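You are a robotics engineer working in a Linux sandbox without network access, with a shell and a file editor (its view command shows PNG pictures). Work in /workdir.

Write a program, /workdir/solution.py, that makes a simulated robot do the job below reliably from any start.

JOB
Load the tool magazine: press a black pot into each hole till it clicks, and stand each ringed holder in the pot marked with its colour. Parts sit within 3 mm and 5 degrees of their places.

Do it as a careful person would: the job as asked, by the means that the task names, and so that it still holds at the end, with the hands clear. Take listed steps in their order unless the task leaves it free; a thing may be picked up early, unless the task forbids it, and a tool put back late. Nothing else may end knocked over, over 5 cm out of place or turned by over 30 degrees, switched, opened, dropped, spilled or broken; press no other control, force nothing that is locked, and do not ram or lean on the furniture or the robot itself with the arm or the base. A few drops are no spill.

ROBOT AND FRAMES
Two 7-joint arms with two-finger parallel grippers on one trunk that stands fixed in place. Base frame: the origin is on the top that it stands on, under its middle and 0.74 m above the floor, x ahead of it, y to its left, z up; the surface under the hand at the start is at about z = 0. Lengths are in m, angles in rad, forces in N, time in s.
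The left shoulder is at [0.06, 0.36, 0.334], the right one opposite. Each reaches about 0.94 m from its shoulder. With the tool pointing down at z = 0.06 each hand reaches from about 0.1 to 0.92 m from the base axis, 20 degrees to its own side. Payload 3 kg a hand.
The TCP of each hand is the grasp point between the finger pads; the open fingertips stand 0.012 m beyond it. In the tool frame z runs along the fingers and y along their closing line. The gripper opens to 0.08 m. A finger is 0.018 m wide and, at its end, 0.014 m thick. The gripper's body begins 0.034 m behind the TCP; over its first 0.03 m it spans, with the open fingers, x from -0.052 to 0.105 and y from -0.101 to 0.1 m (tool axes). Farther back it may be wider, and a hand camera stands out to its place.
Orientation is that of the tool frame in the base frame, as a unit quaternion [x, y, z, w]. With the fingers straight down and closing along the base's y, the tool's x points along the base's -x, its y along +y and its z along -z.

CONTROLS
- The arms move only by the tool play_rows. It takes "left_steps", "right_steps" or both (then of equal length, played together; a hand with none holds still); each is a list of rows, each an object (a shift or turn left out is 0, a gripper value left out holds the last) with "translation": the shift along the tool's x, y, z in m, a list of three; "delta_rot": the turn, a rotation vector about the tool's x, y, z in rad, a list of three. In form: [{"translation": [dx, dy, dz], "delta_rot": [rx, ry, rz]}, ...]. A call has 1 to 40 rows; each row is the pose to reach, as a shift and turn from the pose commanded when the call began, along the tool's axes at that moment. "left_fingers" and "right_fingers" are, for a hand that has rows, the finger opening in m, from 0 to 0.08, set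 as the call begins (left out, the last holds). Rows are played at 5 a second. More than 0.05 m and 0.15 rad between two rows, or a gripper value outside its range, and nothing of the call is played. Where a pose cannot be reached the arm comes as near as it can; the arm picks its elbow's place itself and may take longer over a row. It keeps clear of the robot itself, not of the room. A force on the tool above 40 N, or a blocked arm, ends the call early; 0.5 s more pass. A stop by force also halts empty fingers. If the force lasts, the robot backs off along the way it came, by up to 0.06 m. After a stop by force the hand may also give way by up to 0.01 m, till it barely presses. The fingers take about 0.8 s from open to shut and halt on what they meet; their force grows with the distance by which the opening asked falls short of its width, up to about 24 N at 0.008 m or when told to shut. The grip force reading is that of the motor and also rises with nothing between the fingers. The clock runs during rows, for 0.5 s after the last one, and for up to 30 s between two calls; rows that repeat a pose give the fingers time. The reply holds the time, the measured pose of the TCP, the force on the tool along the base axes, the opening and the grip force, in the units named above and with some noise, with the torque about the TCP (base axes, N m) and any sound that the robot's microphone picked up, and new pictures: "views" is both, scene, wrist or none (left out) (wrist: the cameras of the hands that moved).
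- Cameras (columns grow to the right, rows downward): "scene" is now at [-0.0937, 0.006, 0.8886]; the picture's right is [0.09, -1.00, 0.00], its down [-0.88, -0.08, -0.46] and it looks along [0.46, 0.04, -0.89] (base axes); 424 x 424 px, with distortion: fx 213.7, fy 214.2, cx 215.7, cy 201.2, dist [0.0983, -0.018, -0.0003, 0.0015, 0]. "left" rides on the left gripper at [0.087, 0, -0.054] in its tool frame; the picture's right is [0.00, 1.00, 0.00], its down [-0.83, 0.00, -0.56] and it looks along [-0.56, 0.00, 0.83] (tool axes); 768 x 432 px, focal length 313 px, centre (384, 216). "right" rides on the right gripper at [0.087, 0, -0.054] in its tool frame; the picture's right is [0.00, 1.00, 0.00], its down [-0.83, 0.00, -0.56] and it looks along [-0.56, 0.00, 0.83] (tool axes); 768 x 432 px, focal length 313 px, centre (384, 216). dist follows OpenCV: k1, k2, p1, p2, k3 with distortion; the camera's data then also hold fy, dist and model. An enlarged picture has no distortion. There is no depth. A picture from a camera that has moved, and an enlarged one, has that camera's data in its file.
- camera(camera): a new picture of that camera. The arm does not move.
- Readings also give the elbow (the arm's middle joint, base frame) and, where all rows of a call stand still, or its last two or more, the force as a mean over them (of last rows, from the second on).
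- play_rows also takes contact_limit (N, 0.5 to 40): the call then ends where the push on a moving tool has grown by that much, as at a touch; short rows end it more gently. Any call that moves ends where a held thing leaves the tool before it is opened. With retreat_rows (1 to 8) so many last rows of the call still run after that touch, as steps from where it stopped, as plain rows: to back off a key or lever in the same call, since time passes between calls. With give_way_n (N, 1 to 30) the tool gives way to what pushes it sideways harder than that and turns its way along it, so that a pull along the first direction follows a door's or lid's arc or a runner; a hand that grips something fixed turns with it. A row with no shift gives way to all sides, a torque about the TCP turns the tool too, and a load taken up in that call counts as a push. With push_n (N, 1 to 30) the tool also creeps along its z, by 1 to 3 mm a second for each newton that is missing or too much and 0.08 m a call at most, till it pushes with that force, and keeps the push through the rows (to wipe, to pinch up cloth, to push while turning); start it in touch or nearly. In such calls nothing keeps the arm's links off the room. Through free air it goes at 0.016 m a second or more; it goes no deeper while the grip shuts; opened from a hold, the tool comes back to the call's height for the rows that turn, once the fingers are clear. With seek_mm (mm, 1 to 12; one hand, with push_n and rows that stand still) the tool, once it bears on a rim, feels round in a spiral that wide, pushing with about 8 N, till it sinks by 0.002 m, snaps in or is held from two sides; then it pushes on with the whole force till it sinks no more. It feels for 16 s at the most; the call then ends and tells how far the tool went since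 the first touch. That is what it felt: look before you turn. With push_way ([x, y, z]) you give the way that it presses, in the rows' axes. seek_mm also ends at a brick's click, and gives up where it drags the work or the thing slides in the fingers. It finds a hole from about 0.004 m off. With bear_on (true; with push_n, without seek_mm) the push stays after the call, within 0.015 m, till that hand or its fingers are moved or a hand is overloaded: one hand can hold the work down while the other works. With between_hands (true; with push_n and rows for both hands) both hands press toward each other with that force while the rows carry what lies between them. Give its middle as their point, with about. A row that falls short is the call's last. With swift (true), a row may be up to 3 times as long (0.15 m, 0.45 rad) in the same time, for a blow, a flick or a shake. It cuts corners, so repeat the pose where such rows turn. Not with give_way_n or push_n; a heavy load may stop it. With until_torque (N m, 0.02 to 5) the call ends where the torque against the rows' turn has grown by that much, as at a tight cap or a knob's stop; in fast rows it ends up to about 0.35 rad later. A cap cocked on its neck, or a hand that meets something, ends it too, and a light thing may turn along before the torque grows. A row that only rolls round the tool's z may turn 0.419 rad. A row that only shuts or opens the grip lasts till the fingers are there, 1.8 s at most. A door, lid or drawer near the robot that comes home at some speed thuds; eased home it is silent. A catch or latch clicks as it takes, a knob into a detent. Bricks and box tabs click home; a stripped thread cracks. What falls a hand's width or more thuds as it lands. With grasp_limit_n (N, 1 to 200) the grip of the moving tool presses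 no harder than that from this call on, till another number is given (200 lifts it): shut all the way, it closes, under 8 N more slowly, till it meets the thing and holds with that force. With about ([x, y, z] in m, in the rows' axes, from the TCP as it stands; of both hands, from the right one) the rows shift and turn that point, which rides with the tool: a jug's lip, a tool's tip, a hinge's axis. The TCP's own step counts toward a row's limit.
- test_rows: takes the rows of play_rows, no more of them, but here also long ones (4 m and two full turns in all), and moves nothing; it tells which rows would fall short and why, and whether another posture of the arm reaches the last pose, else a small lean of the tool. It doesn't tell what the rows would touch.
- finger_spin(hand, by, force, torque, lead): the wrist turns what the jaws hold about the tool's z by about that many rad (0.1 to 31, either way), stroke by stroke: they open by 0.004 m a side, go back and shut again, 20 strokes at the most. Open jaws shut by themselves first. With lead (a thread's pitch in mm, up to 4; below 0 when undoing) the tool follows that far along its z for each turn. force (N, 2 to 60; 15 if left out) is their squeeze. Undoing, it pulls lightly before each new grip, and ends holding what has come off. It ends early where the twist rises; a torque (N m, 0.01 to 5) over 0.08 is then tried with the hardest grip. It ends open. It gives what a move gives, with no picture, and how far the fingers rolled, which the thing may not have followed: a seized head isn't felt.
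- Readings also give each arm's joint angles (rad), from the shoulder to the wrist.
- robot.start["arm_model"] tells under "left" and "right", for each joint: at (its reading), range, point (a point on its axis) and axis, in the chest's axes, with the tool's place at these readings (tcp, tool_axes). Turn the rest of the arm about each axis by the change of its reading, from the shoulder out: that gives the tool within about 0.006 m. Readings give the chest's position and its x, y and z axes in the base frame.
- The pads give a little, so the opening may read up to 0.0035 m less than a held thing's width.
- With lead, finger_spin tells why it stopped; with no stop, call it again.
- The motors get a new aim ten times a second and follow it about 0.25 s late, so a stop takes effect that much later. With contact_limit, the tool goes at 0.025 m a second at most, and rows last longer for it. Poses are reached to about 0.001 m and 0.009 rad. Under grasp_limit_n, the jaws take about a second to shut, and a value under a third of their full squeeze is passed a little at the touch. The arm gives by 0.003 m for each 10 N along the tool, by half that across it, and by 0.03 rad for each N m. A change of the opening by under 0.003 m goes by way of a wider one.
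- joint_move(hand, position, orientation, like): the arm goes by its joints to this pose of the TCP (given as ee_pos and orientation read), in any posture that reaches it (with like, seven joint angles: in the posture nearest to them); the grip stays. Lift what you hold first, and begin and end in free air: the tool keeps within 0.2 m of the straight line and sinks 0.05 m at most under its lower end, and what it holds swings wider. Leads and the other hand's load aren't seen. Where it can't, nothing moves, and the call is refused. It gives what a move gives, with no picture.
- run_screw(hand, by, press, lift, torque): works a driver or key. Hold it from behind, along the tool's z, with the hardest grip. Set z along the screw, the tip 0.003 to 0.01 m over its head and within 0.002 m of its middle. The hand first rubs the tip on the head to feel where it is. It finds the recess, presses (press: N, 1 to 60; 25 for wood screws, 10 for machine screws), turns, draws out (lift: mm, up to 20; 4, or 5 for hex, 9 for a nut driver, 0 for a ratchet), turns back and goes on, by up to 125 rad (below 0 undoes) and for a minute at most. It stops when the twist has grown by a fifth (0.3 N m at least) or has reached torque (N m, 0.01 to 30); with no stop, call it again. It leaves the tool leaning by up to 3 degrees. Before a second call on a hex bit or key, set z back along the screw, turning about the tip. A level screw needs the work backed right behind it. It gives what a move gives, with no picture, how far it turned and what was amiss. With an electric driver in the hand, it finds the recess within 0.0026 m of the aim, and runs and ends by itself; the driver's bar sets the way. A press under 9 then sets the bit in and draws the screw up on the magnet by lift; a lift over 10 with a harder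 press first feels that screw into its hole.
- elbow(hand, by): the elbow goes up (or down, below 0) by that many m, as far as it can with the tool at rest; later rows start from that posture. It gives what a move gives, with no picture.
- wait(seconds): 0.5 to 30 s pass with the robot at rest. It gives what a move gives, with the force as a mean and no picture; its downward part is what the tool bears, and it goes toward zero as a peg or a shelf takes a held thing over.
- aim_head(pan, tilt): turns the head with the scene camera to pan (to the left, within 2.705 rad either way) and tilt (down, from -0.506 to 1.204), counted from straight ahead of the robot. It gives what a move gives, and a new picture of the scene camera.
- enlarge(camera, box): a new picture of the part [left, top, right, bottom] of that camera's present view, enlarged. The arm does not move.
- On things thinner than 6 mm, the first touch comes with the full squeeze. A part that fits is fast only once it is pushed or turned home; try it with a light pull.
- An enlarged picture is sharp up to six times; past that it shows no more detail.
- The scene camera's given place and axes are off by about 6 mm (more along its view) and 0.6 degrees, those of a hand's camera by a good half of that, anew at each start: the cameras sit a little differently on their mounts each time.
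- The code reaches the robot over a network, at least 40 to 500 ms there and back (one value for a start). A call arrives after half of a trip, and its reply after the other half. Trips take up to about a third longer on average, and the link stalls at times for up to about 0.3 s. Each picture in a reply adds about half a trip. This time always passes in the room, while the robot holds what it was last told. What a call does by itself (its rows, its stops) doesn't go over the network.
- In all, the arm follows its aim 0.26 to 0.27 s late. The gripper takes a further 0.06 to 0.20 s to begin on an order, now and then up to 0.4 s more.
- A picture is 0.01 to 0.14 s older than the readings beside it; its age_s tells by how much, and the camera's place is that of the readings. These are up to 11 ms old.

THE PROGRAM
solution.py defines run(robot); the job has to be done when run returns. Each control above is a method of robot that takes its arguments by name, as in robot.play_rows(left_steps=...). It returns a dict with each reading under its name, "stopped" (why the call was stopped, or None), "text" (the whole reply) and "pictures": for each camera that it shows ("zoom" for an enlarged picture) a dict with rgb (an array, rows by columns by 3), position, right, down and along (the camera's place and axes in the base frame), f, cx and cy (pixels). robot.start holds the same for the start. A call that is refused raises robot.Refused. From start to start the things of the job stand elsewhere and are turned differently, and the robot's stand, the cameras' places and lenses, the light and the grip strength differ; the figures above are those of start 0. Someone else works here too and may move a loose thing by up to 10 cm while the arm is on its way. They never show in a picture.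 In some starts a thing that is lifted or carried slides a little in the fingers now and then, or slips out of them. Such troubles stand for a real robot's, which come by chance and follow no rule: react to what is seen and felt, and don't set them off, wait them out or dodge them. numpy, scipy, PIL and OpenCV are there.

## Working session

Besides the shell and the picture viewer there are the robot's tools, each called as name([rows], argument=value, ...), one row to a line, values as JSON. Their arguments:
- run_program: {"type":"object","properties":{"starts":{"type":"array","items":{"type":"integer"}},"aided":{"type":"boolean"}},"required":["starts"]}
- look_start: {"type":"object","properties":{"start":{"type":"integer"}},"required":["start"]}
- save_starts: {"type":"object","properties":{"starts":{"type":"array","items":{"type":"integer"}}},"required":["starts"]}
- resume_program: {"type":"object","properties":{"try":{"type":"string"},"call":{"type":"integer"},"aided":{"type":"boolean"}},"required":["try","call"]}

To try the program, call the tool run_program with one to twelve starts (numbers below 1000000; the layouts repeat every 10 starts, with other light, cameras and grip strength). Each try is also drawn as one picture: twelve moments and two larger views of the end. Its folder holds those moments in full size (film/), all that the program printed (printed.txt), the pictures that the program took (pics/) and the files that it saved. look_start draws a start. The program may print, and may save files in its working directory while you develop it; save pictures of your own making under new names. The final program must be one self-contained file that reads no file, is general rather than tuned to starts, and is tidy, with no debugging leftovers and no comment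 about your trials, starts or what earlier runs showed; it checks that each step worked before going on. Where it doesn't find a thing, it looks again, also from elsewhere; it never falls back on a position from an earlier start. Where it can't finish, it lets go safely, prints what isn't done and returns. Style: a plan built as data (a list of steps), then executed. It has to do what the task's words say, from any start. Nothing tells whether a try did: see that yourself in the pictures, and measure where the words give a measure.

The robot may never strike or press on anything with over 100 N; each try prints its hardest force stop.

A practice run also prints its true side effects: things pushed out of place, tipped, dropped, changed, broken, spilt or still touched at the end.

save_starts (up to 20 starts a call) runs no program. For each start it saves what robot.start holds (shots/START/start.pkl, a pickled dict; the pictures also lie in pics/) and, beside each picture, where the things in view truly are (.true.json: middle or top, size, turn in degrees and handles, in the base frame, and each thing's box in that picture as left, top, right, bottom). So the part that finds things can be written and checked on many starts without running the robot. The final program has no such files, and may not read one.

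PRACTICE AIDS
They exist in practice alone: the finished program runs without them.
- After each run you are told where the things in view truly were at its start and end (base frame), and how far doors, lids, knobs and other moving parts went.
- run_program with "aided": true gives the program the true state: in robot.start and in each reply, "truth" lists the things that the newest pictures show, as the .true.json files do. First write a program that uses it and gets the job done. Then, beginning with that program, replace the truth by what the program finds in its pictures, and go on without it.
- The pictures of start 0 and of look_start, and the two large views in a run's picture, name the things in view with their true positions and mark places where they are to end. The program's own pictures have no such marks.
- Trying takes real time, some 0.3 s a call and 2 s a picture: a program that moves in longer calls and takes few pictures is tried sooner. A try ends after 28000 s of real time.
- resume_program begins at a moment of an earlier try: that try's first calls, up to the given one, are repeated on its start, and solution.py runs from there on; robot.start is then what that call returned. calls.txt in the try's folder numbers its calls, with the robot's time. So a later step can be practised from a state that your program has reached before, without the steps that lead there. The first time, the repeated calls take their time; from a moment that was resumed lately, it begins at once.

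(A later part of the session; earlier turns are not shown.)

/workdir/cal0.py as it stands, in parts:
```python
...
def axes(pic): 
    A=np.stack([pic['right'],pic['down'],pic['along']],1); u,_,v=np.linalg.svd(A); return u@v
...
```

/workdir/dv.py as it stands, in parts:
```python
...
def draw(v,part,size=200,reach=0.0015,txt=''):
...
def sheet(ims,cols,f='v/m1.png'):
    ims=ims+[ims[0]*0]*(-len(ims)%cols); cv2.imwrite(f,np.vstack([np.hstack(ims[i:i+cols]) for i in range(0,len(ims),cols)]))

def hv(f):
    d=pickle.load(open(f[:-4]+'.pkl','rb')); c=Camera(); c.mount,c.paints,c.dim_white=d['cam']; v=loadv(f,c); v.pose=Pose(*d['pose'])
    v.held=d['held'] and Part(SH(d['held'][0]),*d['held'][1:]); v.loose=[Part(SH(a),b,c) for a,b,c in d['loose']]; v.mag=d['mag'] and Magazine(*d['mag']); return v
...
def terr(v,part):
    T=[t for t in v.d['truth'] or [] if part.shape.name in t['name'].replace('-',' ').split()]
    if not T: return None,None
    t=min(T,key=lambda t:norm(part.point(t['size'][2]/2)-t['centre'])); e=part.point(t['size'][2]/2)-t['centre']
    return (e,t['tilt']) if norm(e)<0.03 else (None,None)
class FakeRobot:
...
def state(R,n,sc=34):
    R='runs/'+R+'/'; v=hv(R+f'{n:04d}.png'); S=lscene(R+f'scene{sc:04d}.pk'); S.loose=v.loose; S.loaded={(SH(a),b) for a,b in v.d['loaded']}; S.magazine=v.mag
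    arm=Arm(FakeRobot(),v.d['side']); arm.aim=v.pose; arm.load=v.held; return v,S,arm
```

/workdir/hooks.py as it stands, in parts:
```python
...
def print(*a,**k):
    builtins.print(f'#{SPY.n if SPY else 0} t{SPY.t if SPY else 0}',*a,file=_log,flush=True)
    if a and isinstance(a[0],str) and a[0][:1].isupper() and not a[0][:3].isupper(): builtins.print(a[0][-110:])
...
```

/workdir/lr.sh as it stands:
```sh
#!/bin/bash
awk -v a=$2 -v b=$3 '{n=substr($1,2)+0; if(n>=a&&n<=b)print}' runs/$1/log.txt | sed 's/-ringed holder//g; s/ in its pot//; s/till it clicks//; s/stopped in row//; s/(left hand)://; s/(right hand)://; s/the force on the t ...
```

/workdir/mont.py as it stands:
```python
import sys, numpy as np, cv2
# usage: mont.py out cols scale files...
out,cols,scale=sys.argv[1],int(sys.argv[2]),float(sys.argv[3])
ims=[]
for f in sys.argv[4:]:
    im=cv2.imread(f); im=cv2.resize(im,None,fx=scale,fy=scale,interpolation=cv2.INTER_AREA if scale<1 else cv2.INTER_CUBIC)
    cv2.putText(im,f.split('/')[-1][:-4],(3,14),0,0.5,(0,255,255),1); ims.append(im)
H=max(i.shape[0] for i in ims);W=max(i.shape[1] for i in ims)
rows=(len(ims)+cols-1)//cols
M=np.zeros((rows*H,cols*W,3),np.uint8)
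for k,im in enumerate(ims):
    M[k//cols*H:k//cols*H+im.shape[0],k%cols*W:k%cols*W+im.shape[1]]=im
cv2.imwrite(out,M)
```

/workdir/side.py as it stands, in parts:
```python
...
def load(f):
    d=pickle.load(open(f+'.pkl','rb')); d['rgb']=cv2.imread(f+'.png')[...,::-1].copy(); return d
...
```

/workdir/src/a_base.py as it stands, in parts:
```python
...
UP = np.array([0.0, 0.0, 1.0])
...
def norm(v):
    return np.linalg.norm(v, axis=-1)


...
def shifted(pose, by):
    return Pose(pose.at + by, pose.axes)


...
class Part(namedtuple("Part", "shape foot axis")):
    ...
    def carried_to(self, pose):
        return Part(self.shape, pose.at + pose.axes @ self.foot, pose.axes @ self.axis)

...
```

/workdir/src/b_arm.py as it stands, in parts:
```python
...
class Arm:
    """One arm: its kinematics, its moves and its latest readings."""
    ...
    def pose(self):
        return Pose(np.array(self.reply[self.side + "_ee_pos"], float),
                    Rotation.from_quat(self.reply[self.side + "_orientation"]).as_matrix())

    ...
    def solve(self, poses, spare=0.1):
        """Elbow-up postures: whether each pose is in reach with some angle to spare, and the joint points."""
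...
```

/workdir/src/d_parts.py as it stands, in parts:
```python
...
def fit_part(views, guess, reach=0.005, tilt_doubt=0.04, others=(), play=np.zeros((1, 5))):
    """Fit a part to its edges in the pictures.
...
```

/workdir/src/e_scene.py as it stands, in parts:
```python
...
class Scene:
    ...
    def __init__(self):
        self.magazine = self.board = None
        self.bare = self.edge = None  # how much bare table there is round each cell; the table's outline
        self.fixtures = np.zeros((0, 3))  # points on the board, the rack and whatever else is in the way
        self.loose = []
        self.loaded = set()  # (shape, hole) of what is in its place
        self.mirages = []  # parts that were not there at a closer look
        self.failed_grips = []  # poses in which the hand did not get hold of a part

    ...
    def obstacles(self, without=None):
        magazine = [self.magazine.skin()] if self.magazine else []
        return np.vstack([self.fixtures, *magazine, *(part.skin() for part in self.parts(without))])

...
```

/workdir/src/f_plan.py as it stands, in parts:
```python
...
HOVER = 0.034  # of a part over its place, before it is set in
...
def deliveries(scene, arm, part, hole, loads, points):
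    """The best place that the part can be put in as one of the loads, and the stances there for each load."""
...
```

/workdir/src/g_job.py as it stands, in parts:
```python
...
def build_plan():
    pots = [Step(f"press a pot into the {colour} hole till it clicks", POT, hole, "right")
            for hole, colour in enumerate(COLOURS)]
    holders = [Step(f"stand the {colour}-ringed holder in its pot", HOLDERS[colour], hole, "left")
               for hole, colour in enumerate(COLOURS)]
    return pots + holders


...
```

View /workdir/runs/014_start25/film.png

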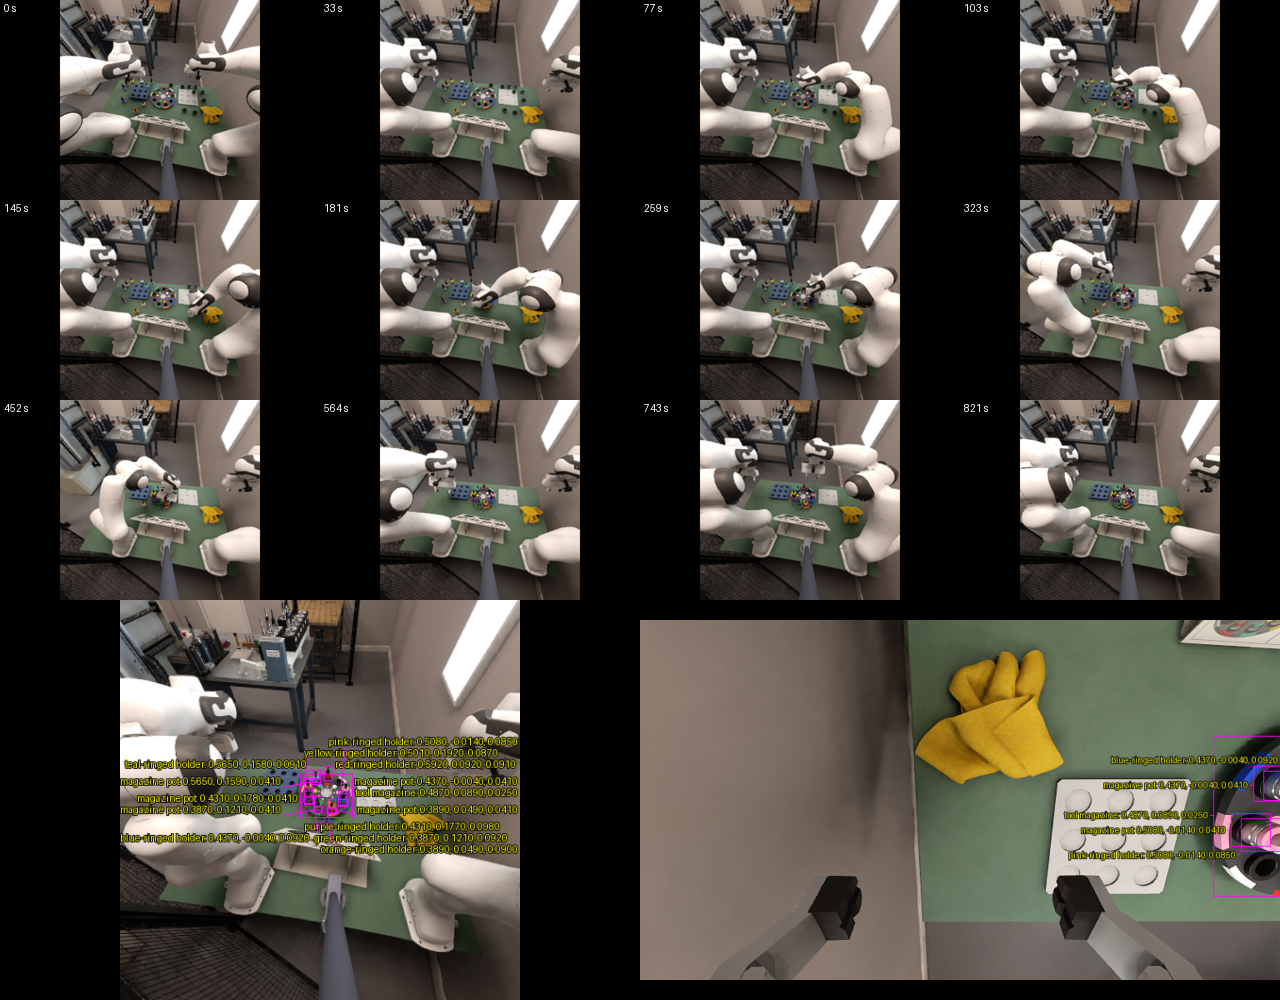

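```bash
cd /workdir && ./lr.sh 014_start28 35 78; ./lr.sh 014_start33 227 236; cat > t22.py <<'E'
exec(open('dv.py').read())
ims=[]
for n in (236,238,240):
    v=hv(f'runs/014_start33/{n:04d}.png'); P=[p for p in v.loose if p.shape.name=='red'][0]
    oth=[p for p in v.loose if .03<norm((p.middle-P.middle)[:2])<.2]
    s=fit_part([v],P,0.002,0.02,others=oth); print(n,round(s.sureness,2),s.seen,terr(v,s.part)); ims.append(draw(v,s.part,400))
sheet(ims,3)
E
python3 t22.py
```

```text
#36 t70.4 measure [ 0.674 -0.1309 0.0016] [0.86, 0.86] err [-1. -0.9 1.6] tilt 0.0/0
#38 t72.2 measure [ 0.6736 -0.1308 0.0001] [0.92, 0.89] err [-1.4 -0.8 0.1] tilt 0.0/0
#40 t75.4 measure [ 0.6734 -0.1306 0. ] [0.91, 0.92] err [-1.6 -0.6 0. ] tilt 0.0/0
#44 t80.1 load [ 0.2 0.9 27.9] [-0.003 -0. -1. ] [0.83] op 0.046 err [-0.6 -0. -0.1] tilt 0.1/0
#46 t83.2 load [ 0.2 1.2 28.3] [-0.003 -0. -1. ] [0.59] op 0.046 err [-1.5 -0.2 0.2] tilt 0.1/0
#50 t86.1 load [ 0.2 1.2 28.1] [-0.003 -0. -1. ] [0.66] op 0.046 err [-1. -0.4 0.5] tilt 0.1/0
#51 t87.3 lined 0 [0.609 0.09 0.028] tcp [0.6095 0.0902 0.0561] off [ 0.2 0.4 33.4] q [ 0.43 0.83 0.32 1.51 -0.31 0.85 -1.59]
#52 t90.6 None 13 change F [0.0, -0.4, 0.6] tcp [0.6096 0.0909 0.0574]
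#53 t92.2 None 4 changed F [0.4, -0.1, 0.9] tcp [0.6096 0.0904 0.0561]
#54 t93.9 None 6 changed F [0.6, -1.1, 0.6] tcp [0.6093 0.0912 0.0563]
#55 t96.1 None 8 changed F [0.2, -1.2, 0.0] tcp [0.6094 0.0909 0.0563]
#57 t97.0 load [ 0.2 1.1 28. ] [-0.002 0. -1. ] [0.69, 0.68] op 0.046 err [-1.8 0. -0.3] tilt 0.1/0
#57 t97.0 Trying again: press a pot into the red hole (the pot part did not go home).
#59 t98.3 load [ 0.2 1.1 28.2] [-0.003 -0. -1. ] [0.75] op 0.046 err [-0.9 -0.8 0.6] tilt 0.1/0
#60 t99.5 lined 0 [0.609 0.089 0.028] tcp [0.6096 0.0902 0.0562] off [ 0. 0.3 34.4] q [ 0.42 0.83 0.33 1.51 -0.32 0.86 -1.59]
#61 t103.0 None 15 change F [-1.8, -1.2, 1.2] tcp [0.6101 0.0906 0.0563]
#63 t105.4 None 4 changed F [0.2, 0.9, -0.1] tcp [0.6099 0.0901 0.0562]
#64 t107.4 None 6 changed F [-0.5, -0.1, 0.5] tcp [0.6098 0.0901 0.0562]
#65 t109.3 None 6 changed F [-0.1, 0.1, 0.5] tcp [0.6099 0.0901 0.0562]
#67 t110.3 load [ 0.2 0.9 27.9] [-0.003 -0. -1. ] [0.68, 0.69] op 0.046 err [-1.6 0.1 0.2] tilt 0.1/0
#67 t110.3 Trying again: press a pot into the red hole (the pot part did not go home).
#69 t115.3 load [ 0.2 1. 29. ] [-0.002 -0. -1. ] [0.7] op 0.046 err [-0.5 0.7 -1.2] tilt 0.3/0
#70 t116.4 lined None [ 0.372 -0.036 0. ] tcp [ 0.373 -0.0363 0.029 ] off [ 0.2 -0.5 34.1] q [ 0.6 0.3 0.17 2.55 -0.16 0.3 -0.14]
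#71 t119.8 None 14 change F [-0.2, 0.0, 0.3] tcp [ 0.3735 -0.0348 0.0282]
#74 t123.4 measure [ 0.3702 -0.0361 0.0013] [0.82, 0.74] err [-1.8 -0.1 1.3] tilt 0.0/0
#74 t123.4 CHOOSE pot 0 right [ 0.476 -0.122 0.004] tilt 0 lean 0 h 0.026 head 0.87 cost 0.0 0.6s
#76 t126.2 measure [ 0.4751 -0.1224 0.0059] [0.91, 0.91] 
#78 t128.7 measure [ 0.4749 -0.1226 0.006 ] [0.87, 0.73] 
#227 t313.6 lined 8 [0.585 0.024 0.028] tcp [0.5863 0.0236 0.0574] off [ 0. -0.1 33.6] q [ 0.48 0.64 0.16 1.81 -0.15 0.7 -2.77]
#228 t316.7 snap 12 change F [-2.0, -1.1, -1.8] tcp [0.5862 0.0232 0.0589]
#232 t321.1 measure [0.5855 0.0239 0.0291] [0.8, 0.8] err [0.5 0.9 1.1] tilt 0.0/0
#232 t321.1 CHOOSE red 0 left [0.597 0.528 0.021] tilt 91 lean 62 h 0.037 head -1.64 cost 0.9 0.5s
#236 t334.7 measure [0.5965 0.5273 0.0206] [0.64, 0.6] err [-0.6 -0.8 -0.3] tilt 90.9/90
236 0.63 68.0 (array([-0.00054714, -0.00050768,  0.00000589]), 90)
238 0.51 66.0 (array([-0.00066602, -0.00040396, -0.00001493]), 90)
240 0.3 50.0 (array([-0.00044511, -0.00125685, -0.00083185]), 90)
```

View /workdir/v/m1.png

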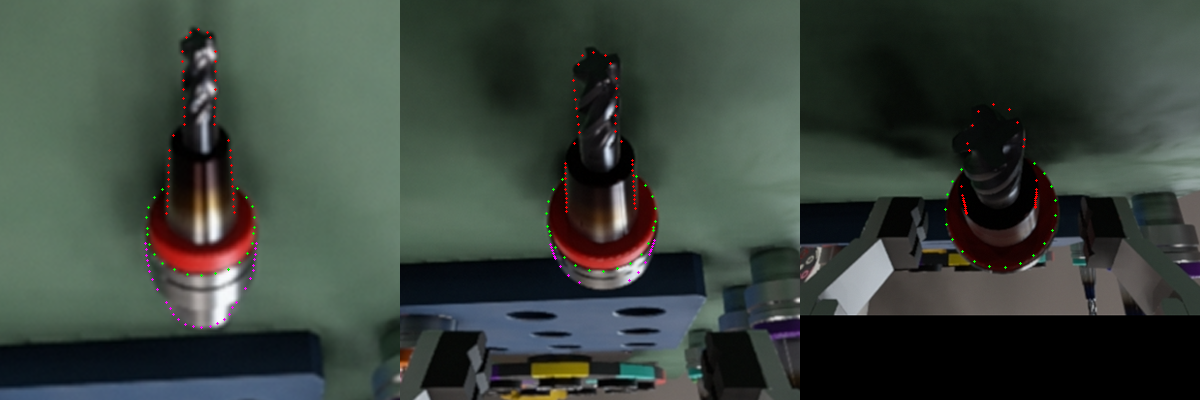

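```bash
cd /workdir && ./lr.sh 014_start28 79 125; cat x1.py | head -60; sed -n 50,58p runs/014_start28/calls.txt | cut -c1-400
```

```text
#80 t131.9 measure [ 0.475 -0.1227 0.0056] [0.81, 0.79] 
#84 t136.7 load [ 0.9 0.4 29.8] [-0. 0. -1.] [0.75] op 0.0467 
#86 t140.0 load [ 0.8 0.9 29.8] [ 0. 0. -1.] [0.6] op 0.0467 
#87 t141.2 lined 0 [0.609 0.089 0.028] tcp [0.6091 0.0897 0.0578] off [ 0.2 0.2 34.4] q [ 0.58 0.8 0.12 1.52 -0.12 0.84 -0.12]
#88 t144.6 snap 14 change F [0.2, -0.7, 0.0] tcp [0.6096 0.0894 0.0591]
#91 t147.9 measure [0.6085 0.0894 0.0294] [0.78, 0.77] 
#91 t147.9 CHOOSE pot 1 right [ 0.37 -0.036 0.001] tilt 0 lean 0 h 0.026 head 1.05 cost 0.0 0.4s
#93 t150.7 measure [ 0.3704 -0.0366 0.0031] [0.82, 0.81] err [-1.6 -0.6 3.1] tilt 0.0/0
#95 t152.4 measure [ 0.3705 -0.0362 0.0007] [0.81, 0.79] err [-1.5 -0.2 0.7] tilt 0.0/0
#97 t155.6 measure [ 0.3706 -0.0358 0. ] [0.75, 0.69] err [-1.4 0.2 0. ] tilt 0.0/0
#101 t160.4 load [ 0.4 1.4 31.1] [ 0.002 0. -1. ] [0.7] op 0.0458 err [-1.2 -0.7 0.6] tilt 0.2/0
#103 t164.0 load [ 0.4 0.9 32.4] [ 0.001 0. -1. ] [0.75] op 0.0458 err [-1.3 -0. -0.2] tilt 0.2/0
#104 t165.2 lined 1 [0.583 0.157 0.028] tcp [0.5846 0.1568 0.0604] off [ 0.1 -0.3 34.1] q [ 0.66 0.88 0.15 1.36 -0.14 0.91 -0.2 ]
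#105 t168.7 snap 14 change F [5.1, 2.3, -1.2] tcp [0.5851 0.1571 0.0606]
#109 t173.0 measure [0.5837 0.1569 0.0291] [0.81, 0.81] err [-1.3 -1.1 1.1] tilt 0.0/0
#109 t173.0 CHOOSE pot 2 right [ 0.388 -0.102 0. ] tilt 0 lean 0 h 0.026 head 1.92 cost 0.0 0.8s
#111 t176.3 measure [ 0.3875 -0.1035 0.002 ] [0.89, 0.9] err [-0.5 -0.5 2. ] tilt 0.0/0
#113 t178.1 measure [ 0.3873 -0.1032 0.0001] [0.86, 0.84] err [-0.7 -0.2 0.1] tilt 0.0/0
#115 t181.2 measure [ 0.3871 -0.103 0. ] [0.9, 0.88] err [-0.9 -0. 0. ] tilt 0.0/0
#119 t186.1 load [-1.3 1.6 30.1] [ 0.002 0. -1. ] [0.84] op 0.0464 err [-2.1 0.1 -0.2] tilt 0.2/0
#121 t189.8 load [-1.3 1.5 30.4] [ 0.002 -0. -1. ] [0.78] op 0.0464 err [-1.4 0.1 -0.6] tilt 0.2/0
#122 t191.1 lined 2 [0.521 0.193 0.028] tcp [0.5238 0.1916 0.0584] off [-0.5 -0.1 33.6] q [ 0.69 0.84 0.23 1.45 -0.23 0.88 -0.92]
#123 t194.4 snap 13 change F [0.3, 6.7, -2.3] tcp [0.5233 0.1926 0.0579]

def run(robot):
    np.set_printoptions(suppress=True,linewidth=200)
    import pickle
    if 'arm_model' not in robot.start: robot.start['arm_model']=pickle.load(open('/workdir/shots/8/start.pkl','rb'))['arm_model']
    arm=Arm(robot,'left')
    def show(): print(arm.pose.at.round(2),np.round(arm.reply['left_joint angles'],1),np.round(arm.reply['left_elbow'],2))
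    show()
    part=Part(HOLDERS['blue'],np.array([.347,.3,.001]),UP); g=[g for g in part.shape.grips if abs(g.lean-.838)<.01][0]
    st=min(grip_stances(arm,part,g,np.zeros((0,3))),key=lambda s:abs(s.heading-1.57)); goal=backed_off(st.pose,st.way_out)
    P=arm.between([arm.aim,at_height(goal,.31)],.045)
    rows=[{"translation": ((p.at - arm.aim.at) @ arm.aim.axes).tolist(),"delta_rot": turn_of(arm.aim.axes.T @ p.axes).tolist()} for p in P]
    r=robot.test_rows(left_steps=rows); print(r['text'][:600],list(r)[:12])
    for i in range(0,len(P),3):
        s=arm.play(P[i:i+3]); show()
        if s: print(s); break
50 86.3 s camera
51 87.3 s play_rows
52 90.6 s play_rows
53 92.2 s play_rows
54 93.9 s play_rows
55 96.1 s play_rows
56 97.0 s play_rows
57 97.1 s camera
58 98.3 s play_rows
```

```bash
cd /workdir && for r in runs/00[89]_* runs/01[0-4]_*; do [ -f $r/log.txt ] && grep -H -E "SLID" $r/log.txt | sed 's/runs\///; s/.log.txt//; s/-ringed holder//; s/magazine //; s/  */ /g' | cut -c1-140; done
```

```text
010_start2:#280 t470.7 SLID green [-3. 0. 4.] [0.399, 0.133, 0.12] tilt 1 op 0.0391 tcp [0.401 0.13 0.108]
010_start2:#287 t489.8 SLID green [-4. 0. 4.] [0.407, 0.537, 0.315] tilt 15 op 0.0393 tcp [0.412 0.537 0.31 ]
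010_start2:#389 t723.0 SLID pink [-2. -0. -1.] [0.511, -0.015, 0.104] tilt 14 op 0.015 tcp [ 0.514 -0.016 0.121]
010_start2:#447 t829.4 SLID white [0. 0. 4.] [0.572, 0.024, 0.113] tilt 0 op 0.0164 tcp [0.572 0.023 0.136]
010_start2:#457 t853.7 SLID white [-1. -0. 2.] [0.663, 0.527, 0.286] tilt 15 op 0.0164 tcp [0.668 0.527 0.309]
010_start2:#470 t893.7 SLID white [-190. 27. 196.] [0.416, 0.556, 0.022] tilt 102 op 0.0 tcp [0.381 0.528 0.311]
010_start2:#472 t895.0 SLID white [-3. 6. 0.] [0.419, 0.562, 0.02] tilt 90 op 0.0 tcp [0.382 0.527 0.311]
011_start2:#370 t594.0 SLID orange [-2. -1. 2.] [0.395, 0.062, 0.121] tilt 1 op 0.0393 tcp [0.396 0.058 0.107]
011_start2:#426 t689.4 SLID white [-52. 27. 7.] [0.387, 0.292, 0.05] tilt 0 op 0.0001 tcp [0.409 0.26 0.083]
011_start3:#297 t446.0 SLID yellow [-131. 110. 17.] [0.396, 0.412, 0.02] tilt 90 op 0.0 tcp [0.463 0.296 0.113]
011_start3:#415 t635.3 SLID pink [-1. 0. 4.] [0.525, -0.013, 0.116] tilt 0 op 0.0139 tcp [ 0.525 -0.012 0.139]
012_start25:#241 t336.5 SLID pot [0. 0. 3.] [0.436, -0.003, 0.072] tilt 0 op 0.0453 tcp [ 0.436 -0.004 0.092]
012_start27:#312 t435.2 SLID pot [121. -32. 60.] [0.551, -0.231, 0.022] tilt 0 op 0.0 tcp [ 0.563 -0.106 0.102]
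012_start27:#426 t593.1 SLID purple [-1. -0. 3.] [0.454, 0.188, 0.133] tilt 0 op 0.015 tcp [0.454 0.188 0.168]
012_start28:#445 t675.2 SLID purple [-4. -1. 5.] [0.453, 0.179, 0.126] tilt 1 op 0.0394 tcp [0.452 0.183 0.108]
012_start28:#543 t839.1 SLID blue [-4. -0. 3.] [0.452, -0.002, 0.125] tilt 1 op 0.0388 tcp [ 0.452 -0.005 0.112]
012_start28:#550 t846.0 SLID blue [-4. 0. 4.] [0.452, 0.0, 0.092] tilt 0 op 0.0391 tcp [ 0.452 -0.003 0.085]
012_start28:#567 t872.0 SLID pink [0. 0. 3.] [0.521, -0.012, 0.118] tilt 0 op 0.0144 tcp [ 0.52 -0.011 0.139]
012_start28:#584 t897.8 SLID white [-0. -1. 4.] [0.588, 0.024, 0.114] tilt 0 op 0.0163 tcp [0.589 0.023 0.136]
012_start29:#458 t660.5 SLID blue [-0. 0. 5.] [0.452, 0.0, 0.121] tilt 0 op 0.0181 tcp [0.452 0.001 0.152]
012_start29:#481 t688.5 SLID pink [-0. 0. 6.] [0.522, -0.013, 0.114] tilt 0 op 0.014 tcp [ 0.522 -0.014 0.138]
014_start25:#247 t358.4 SLID yellow [-0. 0. 8.] [0.502, 0.193, 0.11] tilt 0 op 0.0168 tcp [0.502 0.192 0.138]
014_start25:#361 t531.6 SLID white [-265. 38. 872.] [0.962, 0.335, -0.72] tilt 90 op 0.0 tcp [0.728 0.211 0.17 ]
014_start25:#362 t532.8 SLID white [-150. 63. -1.] [1.081, 0.452, -0.72] tilt 90 op 0.0 tcp [0.729 0.214 0.17 ]
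014_start28:#339 t542.7 SLID orange [-1. 0. 2.] [0.404, 0.056, 0.122] tilt 0 op 0.0396 tcp [0.408 0.056 0.108]
014_start29:#279 t414.5 SLID green [ 8. -1. -2.] [0.407, 0.126, 0.111] tilt 6 op 0.0118 tcp [0.409 0.119 0.159]
014_start29:#290 t436.3 SLID green [ 6. -0. -4.] [0.407, 0.127, 0.112] tilt 8 op 0.0118 tcp [0.409 0.118 0.153]
014_start29:#295 t445.7 SLID green [-91. 5. 233.] [0.53, 0.52, 0.02] tilt 90 op 0.0001 tcp [0.534 0.515 0.311]
014_start29:#417 t653.9 SLID green [-235. 37. 183.] [0.487, 0.539, 0.017] tilt 100 op 0.0013 tcp [0.39 0.502 0.31 ]
```

```bash
cd /workdir && awk '$1>=400 && $1<=440' runs/014_start29/q.txt; ./lr.sh 014_start29 426 460; ls runs/014_start29/film; python3 mont.py v/m1.png 2 0.7 runs/014_start29/0412.png runs/014_start29/0278.png
```

```text
400 left 0.456 0.269 0.31 0.1311 0.3461 0.6519 0.098 -0.026 0.075 2.124 0.103 1.635 0.148
402 left 0.587 0.512 0.31 0.2158 0.3994 0.6192 -0.232 0.264 -0.051 1.731 0.003 1.538 -2.985
403 left 0.604 0.544 0.2 0.2579 0.4241 0.5866 -0.305 0.436 -0.021 1.768 0.003 1.307 -3.379
405 left 0.56 0.528 0.078 0.2784 0.4312 0.568 -0.318 0.524 -0.005 1.995 -0.002 0.995 -3.372
407 left 0.541 0.522 0.031 0.2908 0.4379 0.5502 -0.325 0.585 0.002 2.053 -0.007 0.874 -3.368
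409 left 0.539 0.521 0.024 0.2939 0.4385 0.551 -0.326 0.593 0.003 2.065 -0.005 0.846 -3.368
410 left 0.539 0.521 0.024 0.2939 0.4385 0.551 -0.326 0.593 0.003 2.065 -0.005 0.846 -3.368
411 left 0.538 0.521 0.096 0.2549 0.429 0.5852 -0.339 0.431 0.014 2.096 -0.01 0.977 -3.367
413 left 0.403 0.126 0.163 -0.0901 0.1329 0.5157 -0.675 -0.937 1.653 2.934 -0.264 -0.199 -1.524
414 left 0.403 0.126 0.163 -0.0921 0.1357 0.5131 -0.674 -0.948 1.656 2.934 -0.26 -0.202 -1.518
415 left 0.403 0.127 0.2 -0.1024 0.1657 0.5388 -0.541 -0.888 1.471 2.953 -0.297 -0.108 -1.595
416 left 0.403 0.126 0.31 0.0751 0.2935 0.6548 -0.48 -0.208 0.937 2.222 0.335 1.497 0.052
417 left 0.39 0.502 0.31 0.0957 0.3372 0.6601 -0.846 -0.213 0.511 2.309 -0.096 1.576 -0.342
418 left 0.39 0.502 0.31 0.0916 0.3338 0.6573 -0.846 -0.215 0.513 2.309 -0.096 1.574 -0.342
419 left 0.419 0.527 0.311 0.1167 0.3682 0.655 -0.859 -0.089 0.511 2.187 -0.157 1.595 -0.326
421 left 0.669 0.528 0.31 0.2602 0.4623 0.571 -0.66 0.529 0.545 1.417 -0.304 1.573 -0.093
423 left 0.668 0.197 0.309 0.2869 0.371 0.5683 -0.271 0.553 0.674 1.435 -0.229 1.552 0.415
425 left 0.478 0.257 0.309 0.1562 0.3494 0.6456 -0.541 0.056 0.742 2.044 0.082 1.637 0.195
427 left 0.579 0.558 0.201 0.2476 0.518 0.5544 -0.929 0.628 0.712 1.649 -0.37 1.587 -2.855
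429 left 0.503 0.54 0.074 0.2374 0.5352 0.5448 -0.99 0.642 0.654 2.011 -0.443 1.232 -2.803
431 left 0.478 0.534 0.03 0.2372 0.5444 0.5354 -0.986 0.686 0.611 2.086 -0.496 1.121 -2.773
433 left 0.474 0.532 0.023 0.237 0.5457 0.5355 -0.988 0.689 0.606 2.103 -0.506 1.093 -2.766
434 left 0.474 0.532 0.023 0.2382 0.5444 0.5351 -0.99 0.689 0.606 2.103 -0.506 1.091 -2.766
435 left 0.474 0.534 0.096 0.211 0.5222 0.5747 -1.077 0.529 0.717 2.138 -0.412 1.203 -2.824
437 left 0.48 0.584 0.073 0.2708 0.4419 0.5702 -0.49 0.52 0.34 2.393 -1.705 1.342 -0.286
439 left 0.48 0.583 0.076 0.266 0.4416 0.5723 -0.496 0.508 0.344 2.4 -1.7 1.33 -0.293
440 left 0.479 0.583 0.075 0.2678 0.4403 0.5746 -0.496 0.508 0.342 2.402 -1.702 1.33 -0.291
#426 t662.3 UPDATE missing [] 4 views 1.8s [('green', [0.437, 0.519, 0.028], 101)]
#426 t662.3 CHOOSE green 4 left [0.437 0.519 0.028] tilt 101 lean 70 h 0.037 head -2.76 cost 1.7 1.4s
#428 t671.9 measure [0.4369 0.5189 0.0273] [0.76, 0.75] err [-0.3 0.8 -0.4] tilt 101.7/100
#430 t673.6 measure [0.4372 0.5187 0.0281] [0.77, 0.77] err [-0.1 0.7 0.1] tilt 101.9/100
#432 t676.5 measure [0.4376 0.5191 0.0278] [0.73, 0.49] err [0.5 0.8 0.4] tilt 101.3/100
#436 t681.3 load [-35. 0.1 16.9] [ 0.939 -0.002 -0.344] [0.47, 0.42] op 0.0393 err [ 0.9 0.5 -0.9] tilt 101.0/100
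#438 t687.6 load [-37.1 0.2 18.4] [ 0.937 0.007 -0.348] [0.66] op 0.0393 err [ 0.8 1.2 -1.4] tilt 0.4/1
#441 t690.0 lined None [0.48 0.588 0. ] tcp [0.4795 0.5837 0.0412] off [ 0.5 0.6 33.7] q [-0.49 0.51 0.34 2.4 -1.71 1.34 -0.28]
#442 t693.4 None 14 changed F [0.5, 1.2, -3.9] tcp [0.4794 0.584 0.0401]
#445 t696.7 measure [0.4802 0.5896 0. ] [0.79, 0.79] err [0.2 1.6 0. ] tilt 0.0/0
#445 t696.7 CHOOSE green 4 left [0.48 0.59 0. ] tilt 0 lean 0 h 0.08 head -1.57 cost 0.0 1.6s
#447 t701.0 measure [0.4806 0.5887 0. ] [0.75, 0.76] err [0.6 0.7 0. ] tilt 0.0/0
#449 t702.3 measure [0.4803 0.5887 0. ] [0.8, 0.77] err [0.3 0.7 0. ] tilt 0.0/0
#451 t705.2 measure [0.4803 0.5882 0. ] [0.83, 0.78] err [0.3 0.2 0. ] tilt 0.0/0
#455 t709.6 load [ 1. 0.2 85. ] [-0.002 -0. -1. ] [0.72] op 0.0211 err [-0.1 0.1 -0.8] tilt 0.1/0
#457 t714.5 load [ 1. 0.1 85.3] [-0.002 -0. -1. ] [0.68] op 0.0211 err [ 0.6 -0.3 -0.7] tilt 0.1/0
#459 t716.2 lined 4 [0.407 0.126 0.034] tcp [0.4067 0.1258 0.1193] off [ 0.3 0.1 33.9] q [-0.18 -0.06 0.79 2.67 0.09 0.52 -1.04]
#460 t719.5 None 13 changed F [0.3, -0.9, -4.0] tcp [0.4068 0.1253 0.1189]
00_0s.png
01_24s.png
02_73s.png
03_95s.png
04_124s.png
05_178s.png
06_227s.png
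07_315s.png
08_389s.png
09_494s.png
10_688s.png
11_743s.png
```

View /workdir/v/m1.png

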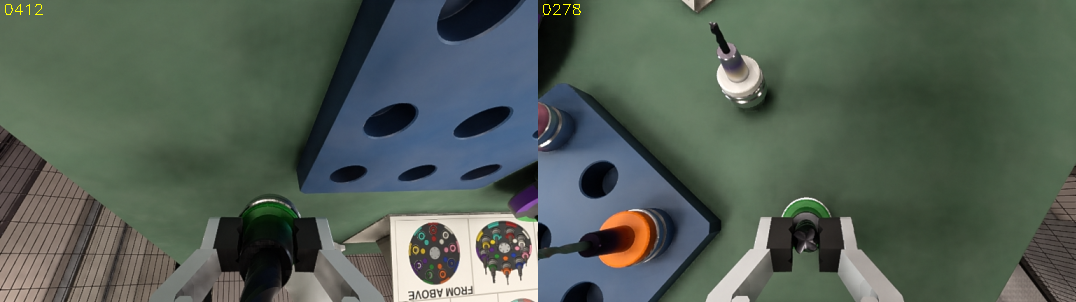

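```bash
cd /workdir && for r in runs/014_*; do echo $r; awk '$6<0.04 || $8<0.48 || $9>2 || $9<-2' $r/q.txt | awk 'NR==1||$1>l+6{print;} {l=$1}' | head -8; done; python3 - <<'E'
exec(open('dv.py').read())
print(Arm(FakeRobot(),'left').limits.T)
E
```

```text
runs/014_start20
1 right 0.419 -0.451 0.327 0.0246 -0.3637 0.6597 -0.112 -0.356 -0.099 2.416 -0.091 1.374 -0.168
73 right 0.328 -0.166 0.2 -0.0075 -0.3676 0.6528 0.41 -0.457 0.255 2.911 0.176 0.679 -1.768
93 right 0.34 -0.238 0.199 0.0197 -0.3512 0.6574 0.258 -0.365 0.257 2.789 -0.115 1.005 -0.487
189 right 0.425 -0.418 0.2 0.0338 -0.4044 0.6555 0.272 -0.346 -0.471 2.791 -0.237 0.674 -3.307
212 right 0.439 -0.368 0.328 0.0266 -0.3427 0.655 -0.175 -0.365 0.147 2.424 0.042 1.318 -0.756
233 left 0.541 0.036 0.08 0.3441 0.2679 0.4727 0.234 0.894 0.269 1.443 0.267 1.531 0.55
247 left 0.358 0.489 0.155 0.0343 0.3666 0.6614 -0.26 -0.319 -0.178 2.957 -0.112 0.503 -0.681
294 left 0.663 0.232 0.199 0.3648 0.2838 0.428 0.211 1.031 0.154 0.82 -0.304 2.124 -0.22
runs/014_start25
1 right 0.418 -0.45 0.33 0.023 -0.3759 0.659 0.01 -0.368 -0.206 2.412 -0.127 1.386 -0.131
37 right 0.69 0.012 0.091 0.3308 -0.2449 0.4713 0.321 0.892 0.284 1.375 -0.279 0.916 -1.944
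69 right 0.565 0.158 0.06 0.2818 -0.1651 0.4644 0.672 0.901 0.161 1.424 -0.182 0.831 -0.853
86 right 0.502 0.192 0.058 0.2647 -0.1525 0.4768 0.735 0.859 0.192 1.517 -0.195 0.784 -0.916
104 right 0.433 0.18 0.061 0.2546 -0.1315 0.4652 0.812 0.899 0.215 1.386 -0.202 1.223 0.035
201 right 0.422 -0.448 0.331 0.0191 -0.4347 0.6462 0.476 -0.433 -0.62 2.393 -0.271 1.428 0.019
258 left 0.38 0.504 0.201 0.0084 0.3771 0.6552 -0.169 -0.389 -0.288 2.848 -0.161 0.674 -0.656
279 left 0.696 0.244 0.099 0.3408 0.2653 0.4722 0.304 0.878 0.094 1.395 -0.759 1.461 -0.688
runs/014_start28
1 right 0.42 -0.452 0.33 0.0247 -0.3712 0.6595 -0.058 -0.361 -0.15 2.41 -0.105 1.379 -0.155
52 right 0.61 0.091 0.057 0.3172 -0.2081 0.4729 0.436 0.892 0.309 1.489 -0.328 0.812 -1.581
102 right 0.586 0.158 0.094 0.2863 -0.1665 0.4713 0.667 0.887 0.15 1.349 -0.143 0.916 -0.199
123 right 0.523 0.193 0.058 0.2775 -0.1543 0.465 0.696 0.906 0.225 1.436 -0.244 0.824 -0.918
147 right 0.36 -0.236 0.201 -0.0134 -0.371 0.6551 0.29 -0.475 0.119 2.927 0.089 0.688 -2.644
238 right 0.424 -0.451 0.328 0.021 -0.415 0.6563 0.34 -0.393 -0.51 2.395 -0.22 1.4 -0.04
294 left 0.358 0.408 0.2 0.0041 0.3715 0.6529 -0.227 -0.401 -0.344 2.925 0.852 0.995 0.757
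333 left 0.559 0.52 0.048 0.349 0.4154 0.4748 -0.084 0.89 -0.384 1.557 0.466 1.611 0.037
runs/014_start29
1 right 0.419 -0.45 0.33 0.0245 -0.3746 0.6581 0.007 -0.363 -0.202 2.409 -0.126 1.389 -0.134
37 right 0.716 0.029 0.093 0.3433 -0.2344 0.4361 0.339 1.007 0.304 1.164 -0.302 1.014 -1.944
62 right 0.585 0.158 0.092 0.3007 -0.1851 0.4648 0.531 0.918 0.339 1.344 -0.335 0.935 -1.667
80 right 0.523 0.194 0.093 0.286 -0.175 0.4795 0.583 0.873 0.379 1.438 -0.37 0.901 -1.553
198 right 0.452 -0.356 0.33 0.038 -0.3639 0.6593 0.03 -0.321 -0.017 2.382 -0.003 1.321 -0.682
358 left 0.317 0.444 0.199 0.0035 0.3737 0.6563 -0.4 -0.375 -0.44 2.92 0.749 1.168 0.621
373 left 0.376 0.504 0.199 0.0398 0.3934 0.6611 -0.354 -0.248 -0.463 2.813 1.047 1.019 0.672
413 left 0.403 0.126 0.163 -0.0901 0.1329 0.5157 -0.675 -0.937 1.653 2.934 -0.264 -0.199 -1.524
runs/014_start33
1 right 0.418 -0.452 0.328 0.0186 -0.3809 0.6597 0.04 -0.37 -0.241 2.417 -0.136 1.381 -0.122
39 right 0.697 -0.062 0.036 0.3406 -0.2691 0.4683 0.248 0.895 0.225 1.522 -0.26 0.752 -2.032
82 right 0.583 0.157 0.089 0.2783 -0.1593 0.4722 0.719 0.881 0.082 1.365 -0.079 0.897 -0.225
109 right 0.523 0.194 0.06 0.2687 -0.1454 0.466 0.747 0.897 0.161 1.435 -0.173 0.822 -0.953
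131 right 0.376 -0.225 0.202 0.0127 -0.3796 0.6584 0.4 -0.405 0.005 2.871 0.007 0.679 -2.744
233 right 0.453 -0.357 0.329 0.0389 -0.3691 0.6588 0.073 -0.316 -0.065 2.379 -0.01 1.321 -0.675
316 right 0.318 -0.445 0.31 0.0357 -0.3616 0.6574 -0.133 -0.337 -0.07 2.478 -0.154 1.735 -0.157
328 right 0.421 -0.449 0.33 0.037 -0.3226 0.6557 -0.508 -0.361 0.272 2.403 0.021 1.381 -0.274
runs/014_start36
1 right 0.422 -0.452 0.33 0.0266 -0.3801 0.6603 0.031 -0.353 -0.227 2.396 -0.131 1.393 -0.131
39 right 0.69 -0.018 0.039 0.3424 -0.2502 0.4591 0.3 0.934 0.248 1.445 -0.284 0.796 -1.969
69 right 0.576 0.148 0.073 0.2971 -0.1812 0.4686 0.567 0.895 0.272 1.421 -0.283 0.862 -1.693
88 right 0.511 0.184 0.058 0.2839 -0.1658 0.476 0.63 0.878 0.304 1.508 -0.319 0.808 -1.567
110 right 0.381 -0.248 0.203 0.0025 -0.363 0.6551 0.232 -0.424 0.119 2.88 0.072 0.684 -1.288
217 right 0.422 -0.449 0.328 0.0217 -0.3978 0.6542 0.19 -0.372 -0.368 2.403 -0.173 1.391 -0.077
331 left 0.368 0.577 0.2 -0.0027 0.4486 0.6418 0.236 -0.394 -1.009 2.693 0.005 0.801 -1.843
363 left 0.445 -0.012 0.154 0.0 0.0833 0.5015 2.072 0.969 -1.393 2.183 1.134 1.108 1.269
[[-2.86234 -1.72788 -2.86234  0.10472 -2.86234 -0.57596 -3.64774]
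 [ 2.86234  1.72788  2.86234  3.03687  2.86234  3.12414  2.07694]]
```

```bash
cd /workdir && awk '$1>=325 && $1<=380' runs/014_start36/q.txt | cut -c1-110 | awk 'NR%2'; grep -E "CHOOSE" runs/014_start36/log.txt | tail -5; cat > t23.py <<'E'
exec(open('dv.py').read())
import inspect
v,S,arm=state('014_start29',412,401)
car=arm.load.carried_to(arm.aim)
place,opts=deliveries(S,arm,car,4,[(arm.load,.0236)],S.obstacles())
J=[]
f=arm.forward
def fw(j): J[:]=[j.copy()]; return f(j)
arm.forward=fw
for o in opts[0]:
    ok,p=arm.solve([shifted(o.pose,HOVER*UP)]); print(place.hole,round(o.heading,2),round(o.cost,2),J[0].round(2),p[0,3].round(2),o.pose.axes[:,2].round(2))
E
python3 t23.py
```

```text
326 left 0.392 0.51 0.057 0.1966 0.3861 0.6304 0.049 0.201 -0.459 2.754 -0.663 0.283 -0.89
328 left 0.391 0.51 0.024 0.2364 0.3874 0.609 0.054 0.339 -0.464 2.721 -0.689 0.178 -0.838
331 left 0.368 0.577 0.2 -0.0027 0.4486 0.6418 0.236 -0.394 -1.009 2.693 0.005 0.801 -1.843
335 left 0.389 0.516 0.03 0.2586 0.3353 0.5893 0.452 0.473 -0.864 2.616 1.344 0.752 -2.724
338 left 0.39 0.514 0.023 0.2671 0.3293 0.5835 0.445 0.497 -0.84 2.608 1.377 0.742 -2.747
341 left 0.514 0.182 0.104 0.2891 0.2413 0.5346 0.688 0.703 -0.714 2.117 1.384 1.731 0.353
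344 left 0.515 0.187 0.106 0.2908 0.2428 0.5334 0.675 0.703 -0.714 2.115 1.379 1.742 0.344
347 left 0.514 0.188 0.107 0.2925 0.2432 0.5381 0.67 0.703 -0.712 2.115 1.379 1.749 0.339
349 left 0.514 0.187 0.075 0.303 0.2403 0.5101 0.651 0.785 -0.682 2.082 1.415 1.751 0.298
351 left 0.527 0.223 0.199 0.2559 0.2752 0.5819 0.689 0.52 -0.836 2.124 1.246 1.806 0.454
355 left 0.52 0.526 0.144 0.2235 0.2731 0.6043 0.908 0.463 -1.21 2.396 0.712 0.696 0.375
359 left 0.52 0.523 0.085 0.2647 0.2712 0.5748 0.726 0.578 -0.979 2.37 0.897 0.62 0.257
361 left 0.518 0.527 0.155 0.2154 0.2764 0.6103 0.96 0.449 -1.272 2.402 0.686 0.717 0.387
366 left 0.443 -0.013 0.153 0.1202 0.2035 0.6131 1.543 0.33 -0.761 2.262 0.368 0.67 1.737
368 left 0.442 -0.014 0.153 0.1202 0.2035 0.6131 1.546 0.328 -0.761 2.264 0.368 0.67 1.74
371 left 0.441 -0.014 0.153 0.1177 0.2021 0.6136 1.546 0.326 -0.763 2.265 0.365 0.67 1.74
373 left 0.442 -0.014 0.119 0.1275 0.1823 0.6003 1.491 0.408 -0.689 2.264 0.45 0.6 1.684
376 left 0.683 0.145 0.198 0.2406 0.2064 0.5578 0.948 0.602 -0.717 1.738 0.468 0.983 1.094
380 left 0.68 0.147 0.078 0.2678 0.181 0.5063 0.874 0.791 -0.602 1.758 0.607 0.787 1.016
#313 t490.8 CHOOSE yellow 2 left [0.403 0.385 0.023] tilt 94 lean 105 h 0.037 head 0.07 cost 0.5 2.5s
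#330 t520.3 CHOOSE yellow 2 left [0.406 0.479 0.02 ] tilt 91 lean 70 h 0.037 head -1.12 cost 1.1 0.9s
#352 t552.6 CHOOSE blue 6 left [0.52  0.526 0.002] tilt 0 lean 0 h 0.08 head 1.22 cost 0.0 1.3s
#375 t589.0 CHOOSE pink 7 left [0.682 0.146 0.   ] tilt 0 lean 0 h 0.066 head 1.05 cost 0.0 1.0s
#392 t614.2 CHOOSE white 8 left [0.687 0.493 0.   ] tilt 0 lean 0 h 0.064 head 0.7 cost 0.0 0.9s
None 0.0 0.0 [[-0.23  1.05  0.    1.17 -0.25  2.12 -0.21]] [0.37 0.43 0.42] [-0.94 -0.   -0.34]
None 0.7 0.0 [[-0.46  1.05  0.    1.17  0.27  2.12  0.22]] [0.34 0.5  0.42] [-0.72 -0.6  -0.34]
None 0.87 0.0 [[-0.51  1.    0.    1.28  0.38  2.04  0.31]] [0.33 0.51 0.44] [-0.6  -0.72 -0.34]
None 1.05 0.0 [[-0.55  0.94  0.    1.4   0.5   1.94  0.37]] [0.32 0.52 0.45] [-0.47 -0.81 -0.34]
None 1.22 0.0 [[-0.6   0.87  0.    1.53  0.61  1.84  0.42]] [0.3  0.53 0.47] [-0.32 -0.88 -0.34]
None 1.4 0.0 [[-0.63  0.81  0.    1.66  0.72  1.73  0.45]] [0.29 0.53 0.49] [-0.16 -0.93 -0.34]
None 1.57 0.0 [[-0.66  0.74  0.    1.79  0.84  1.62  0.47]] [0.28 0.53 0.51] [-0.   -0.94 -0.34]
None 1.75 0.0 [[-0.68  0.68  0.    1.92  0.97  1.52  0.48]] [0.26 0.52 0.53] [ 0.16 -0.93 -0.34]
None 1.92 0.0 [[-0.69  0.61  0.    2.04  1.11  1.42  0.47]] [0.25 0.52 0.54] [ 0.32 -0.88 -0.34]
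None 2.09 0.0 [[-0.69  0.56  0.    2.15  1.27  1.33  0.44]] [0.24 0.51 0.56] [ 0.47 -0.81 -0.34]
None 2.27 0.0 [[-0.68  0.5   0.    2.25  1.45  1.24  0.41]] [0.23 0.5  0.57] [ 0.6  -0.72 -0.34]
None 2.44 0.0 [[-0.66  0.46  0.    2.34  1.65  1.17  0.37]] [0.23 0.49 0.58] [ 0.72 -0.6  -0.34]
None 2.62 0.0 [[-0.63  0.42  0.    2.42  1.87  1.11  0.32]] [0.22 0.48 0.59] [ 0.81 -0.47 -0.34]
None -1.92 0.53 [[-0.05  0.42  0.    2.41 -1.85  1.12 -0.32]] [0.26 0.37 0.59] [ 0.32  0.88 -0.34]
None -1.75 0.5 [[-0.02  0.46  0.    2.33 -1.63  1.18 -0.37]] [0.27 0.36 0.58] [ 0.16  0.93 -0.34]
None -1.57 0.47 [[-0.    0.51  0.    2.24 -1.44  1.25 -0.41]] [0.29 0.36 0.57] [ 0.    0.94 -0.34]
None -1.4 0.5 [[ 0.01  0.56  0.    2.14 -1.26  1.33 -0.45]] [0.3  0.36 0.56] [-0.16  0.93 -0.34]
None -1.22 0.51 [[ 0.01  0.62  0.    2.03 -1.1   1.43 -0.47]] [0.31 0.36 0.54] [-0.32  0.88 -0.34]
None -1.05 0.48 [[-0.01  0.68  0.    1.91 -0.96  1.53 -0.48]] [0.32 0.36 0.53] [-0.47  0.81 -0.34]
None -0.87 0.27 [[-0.03  0.75  0.    1.78 -0.83  1.63 -0.47]] [0.33 0.37 0.51] [-0.6   0.72 -0.34]
None -0.7 0.05 [[-0.05  0.81  0.    1.65 -0.71  1.74 -0.45]] [0.35 0.38 0.49] [-0.72  0.6  -0.34]
None -0.52 0.0 [[-0.09  0.88  0.    1.52 -0.6   1.85 -0.42]] [0.35 0.39 0.47] [-0.81  0.47 -0.34]
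None -0.35 0.0 [[-0.13  0.94  0.    1.39 -0.49  1.95 -0.37]] [0.36 0.4  0.45] [-0.88  0.32 -0.34]
None -0.17 0.0 [[-0.18  1.    0.    1.27 -0.37  2.04 -0.3 ]] [0.37 0.42 0.43] [-0.93  0.16 -0.34]
```

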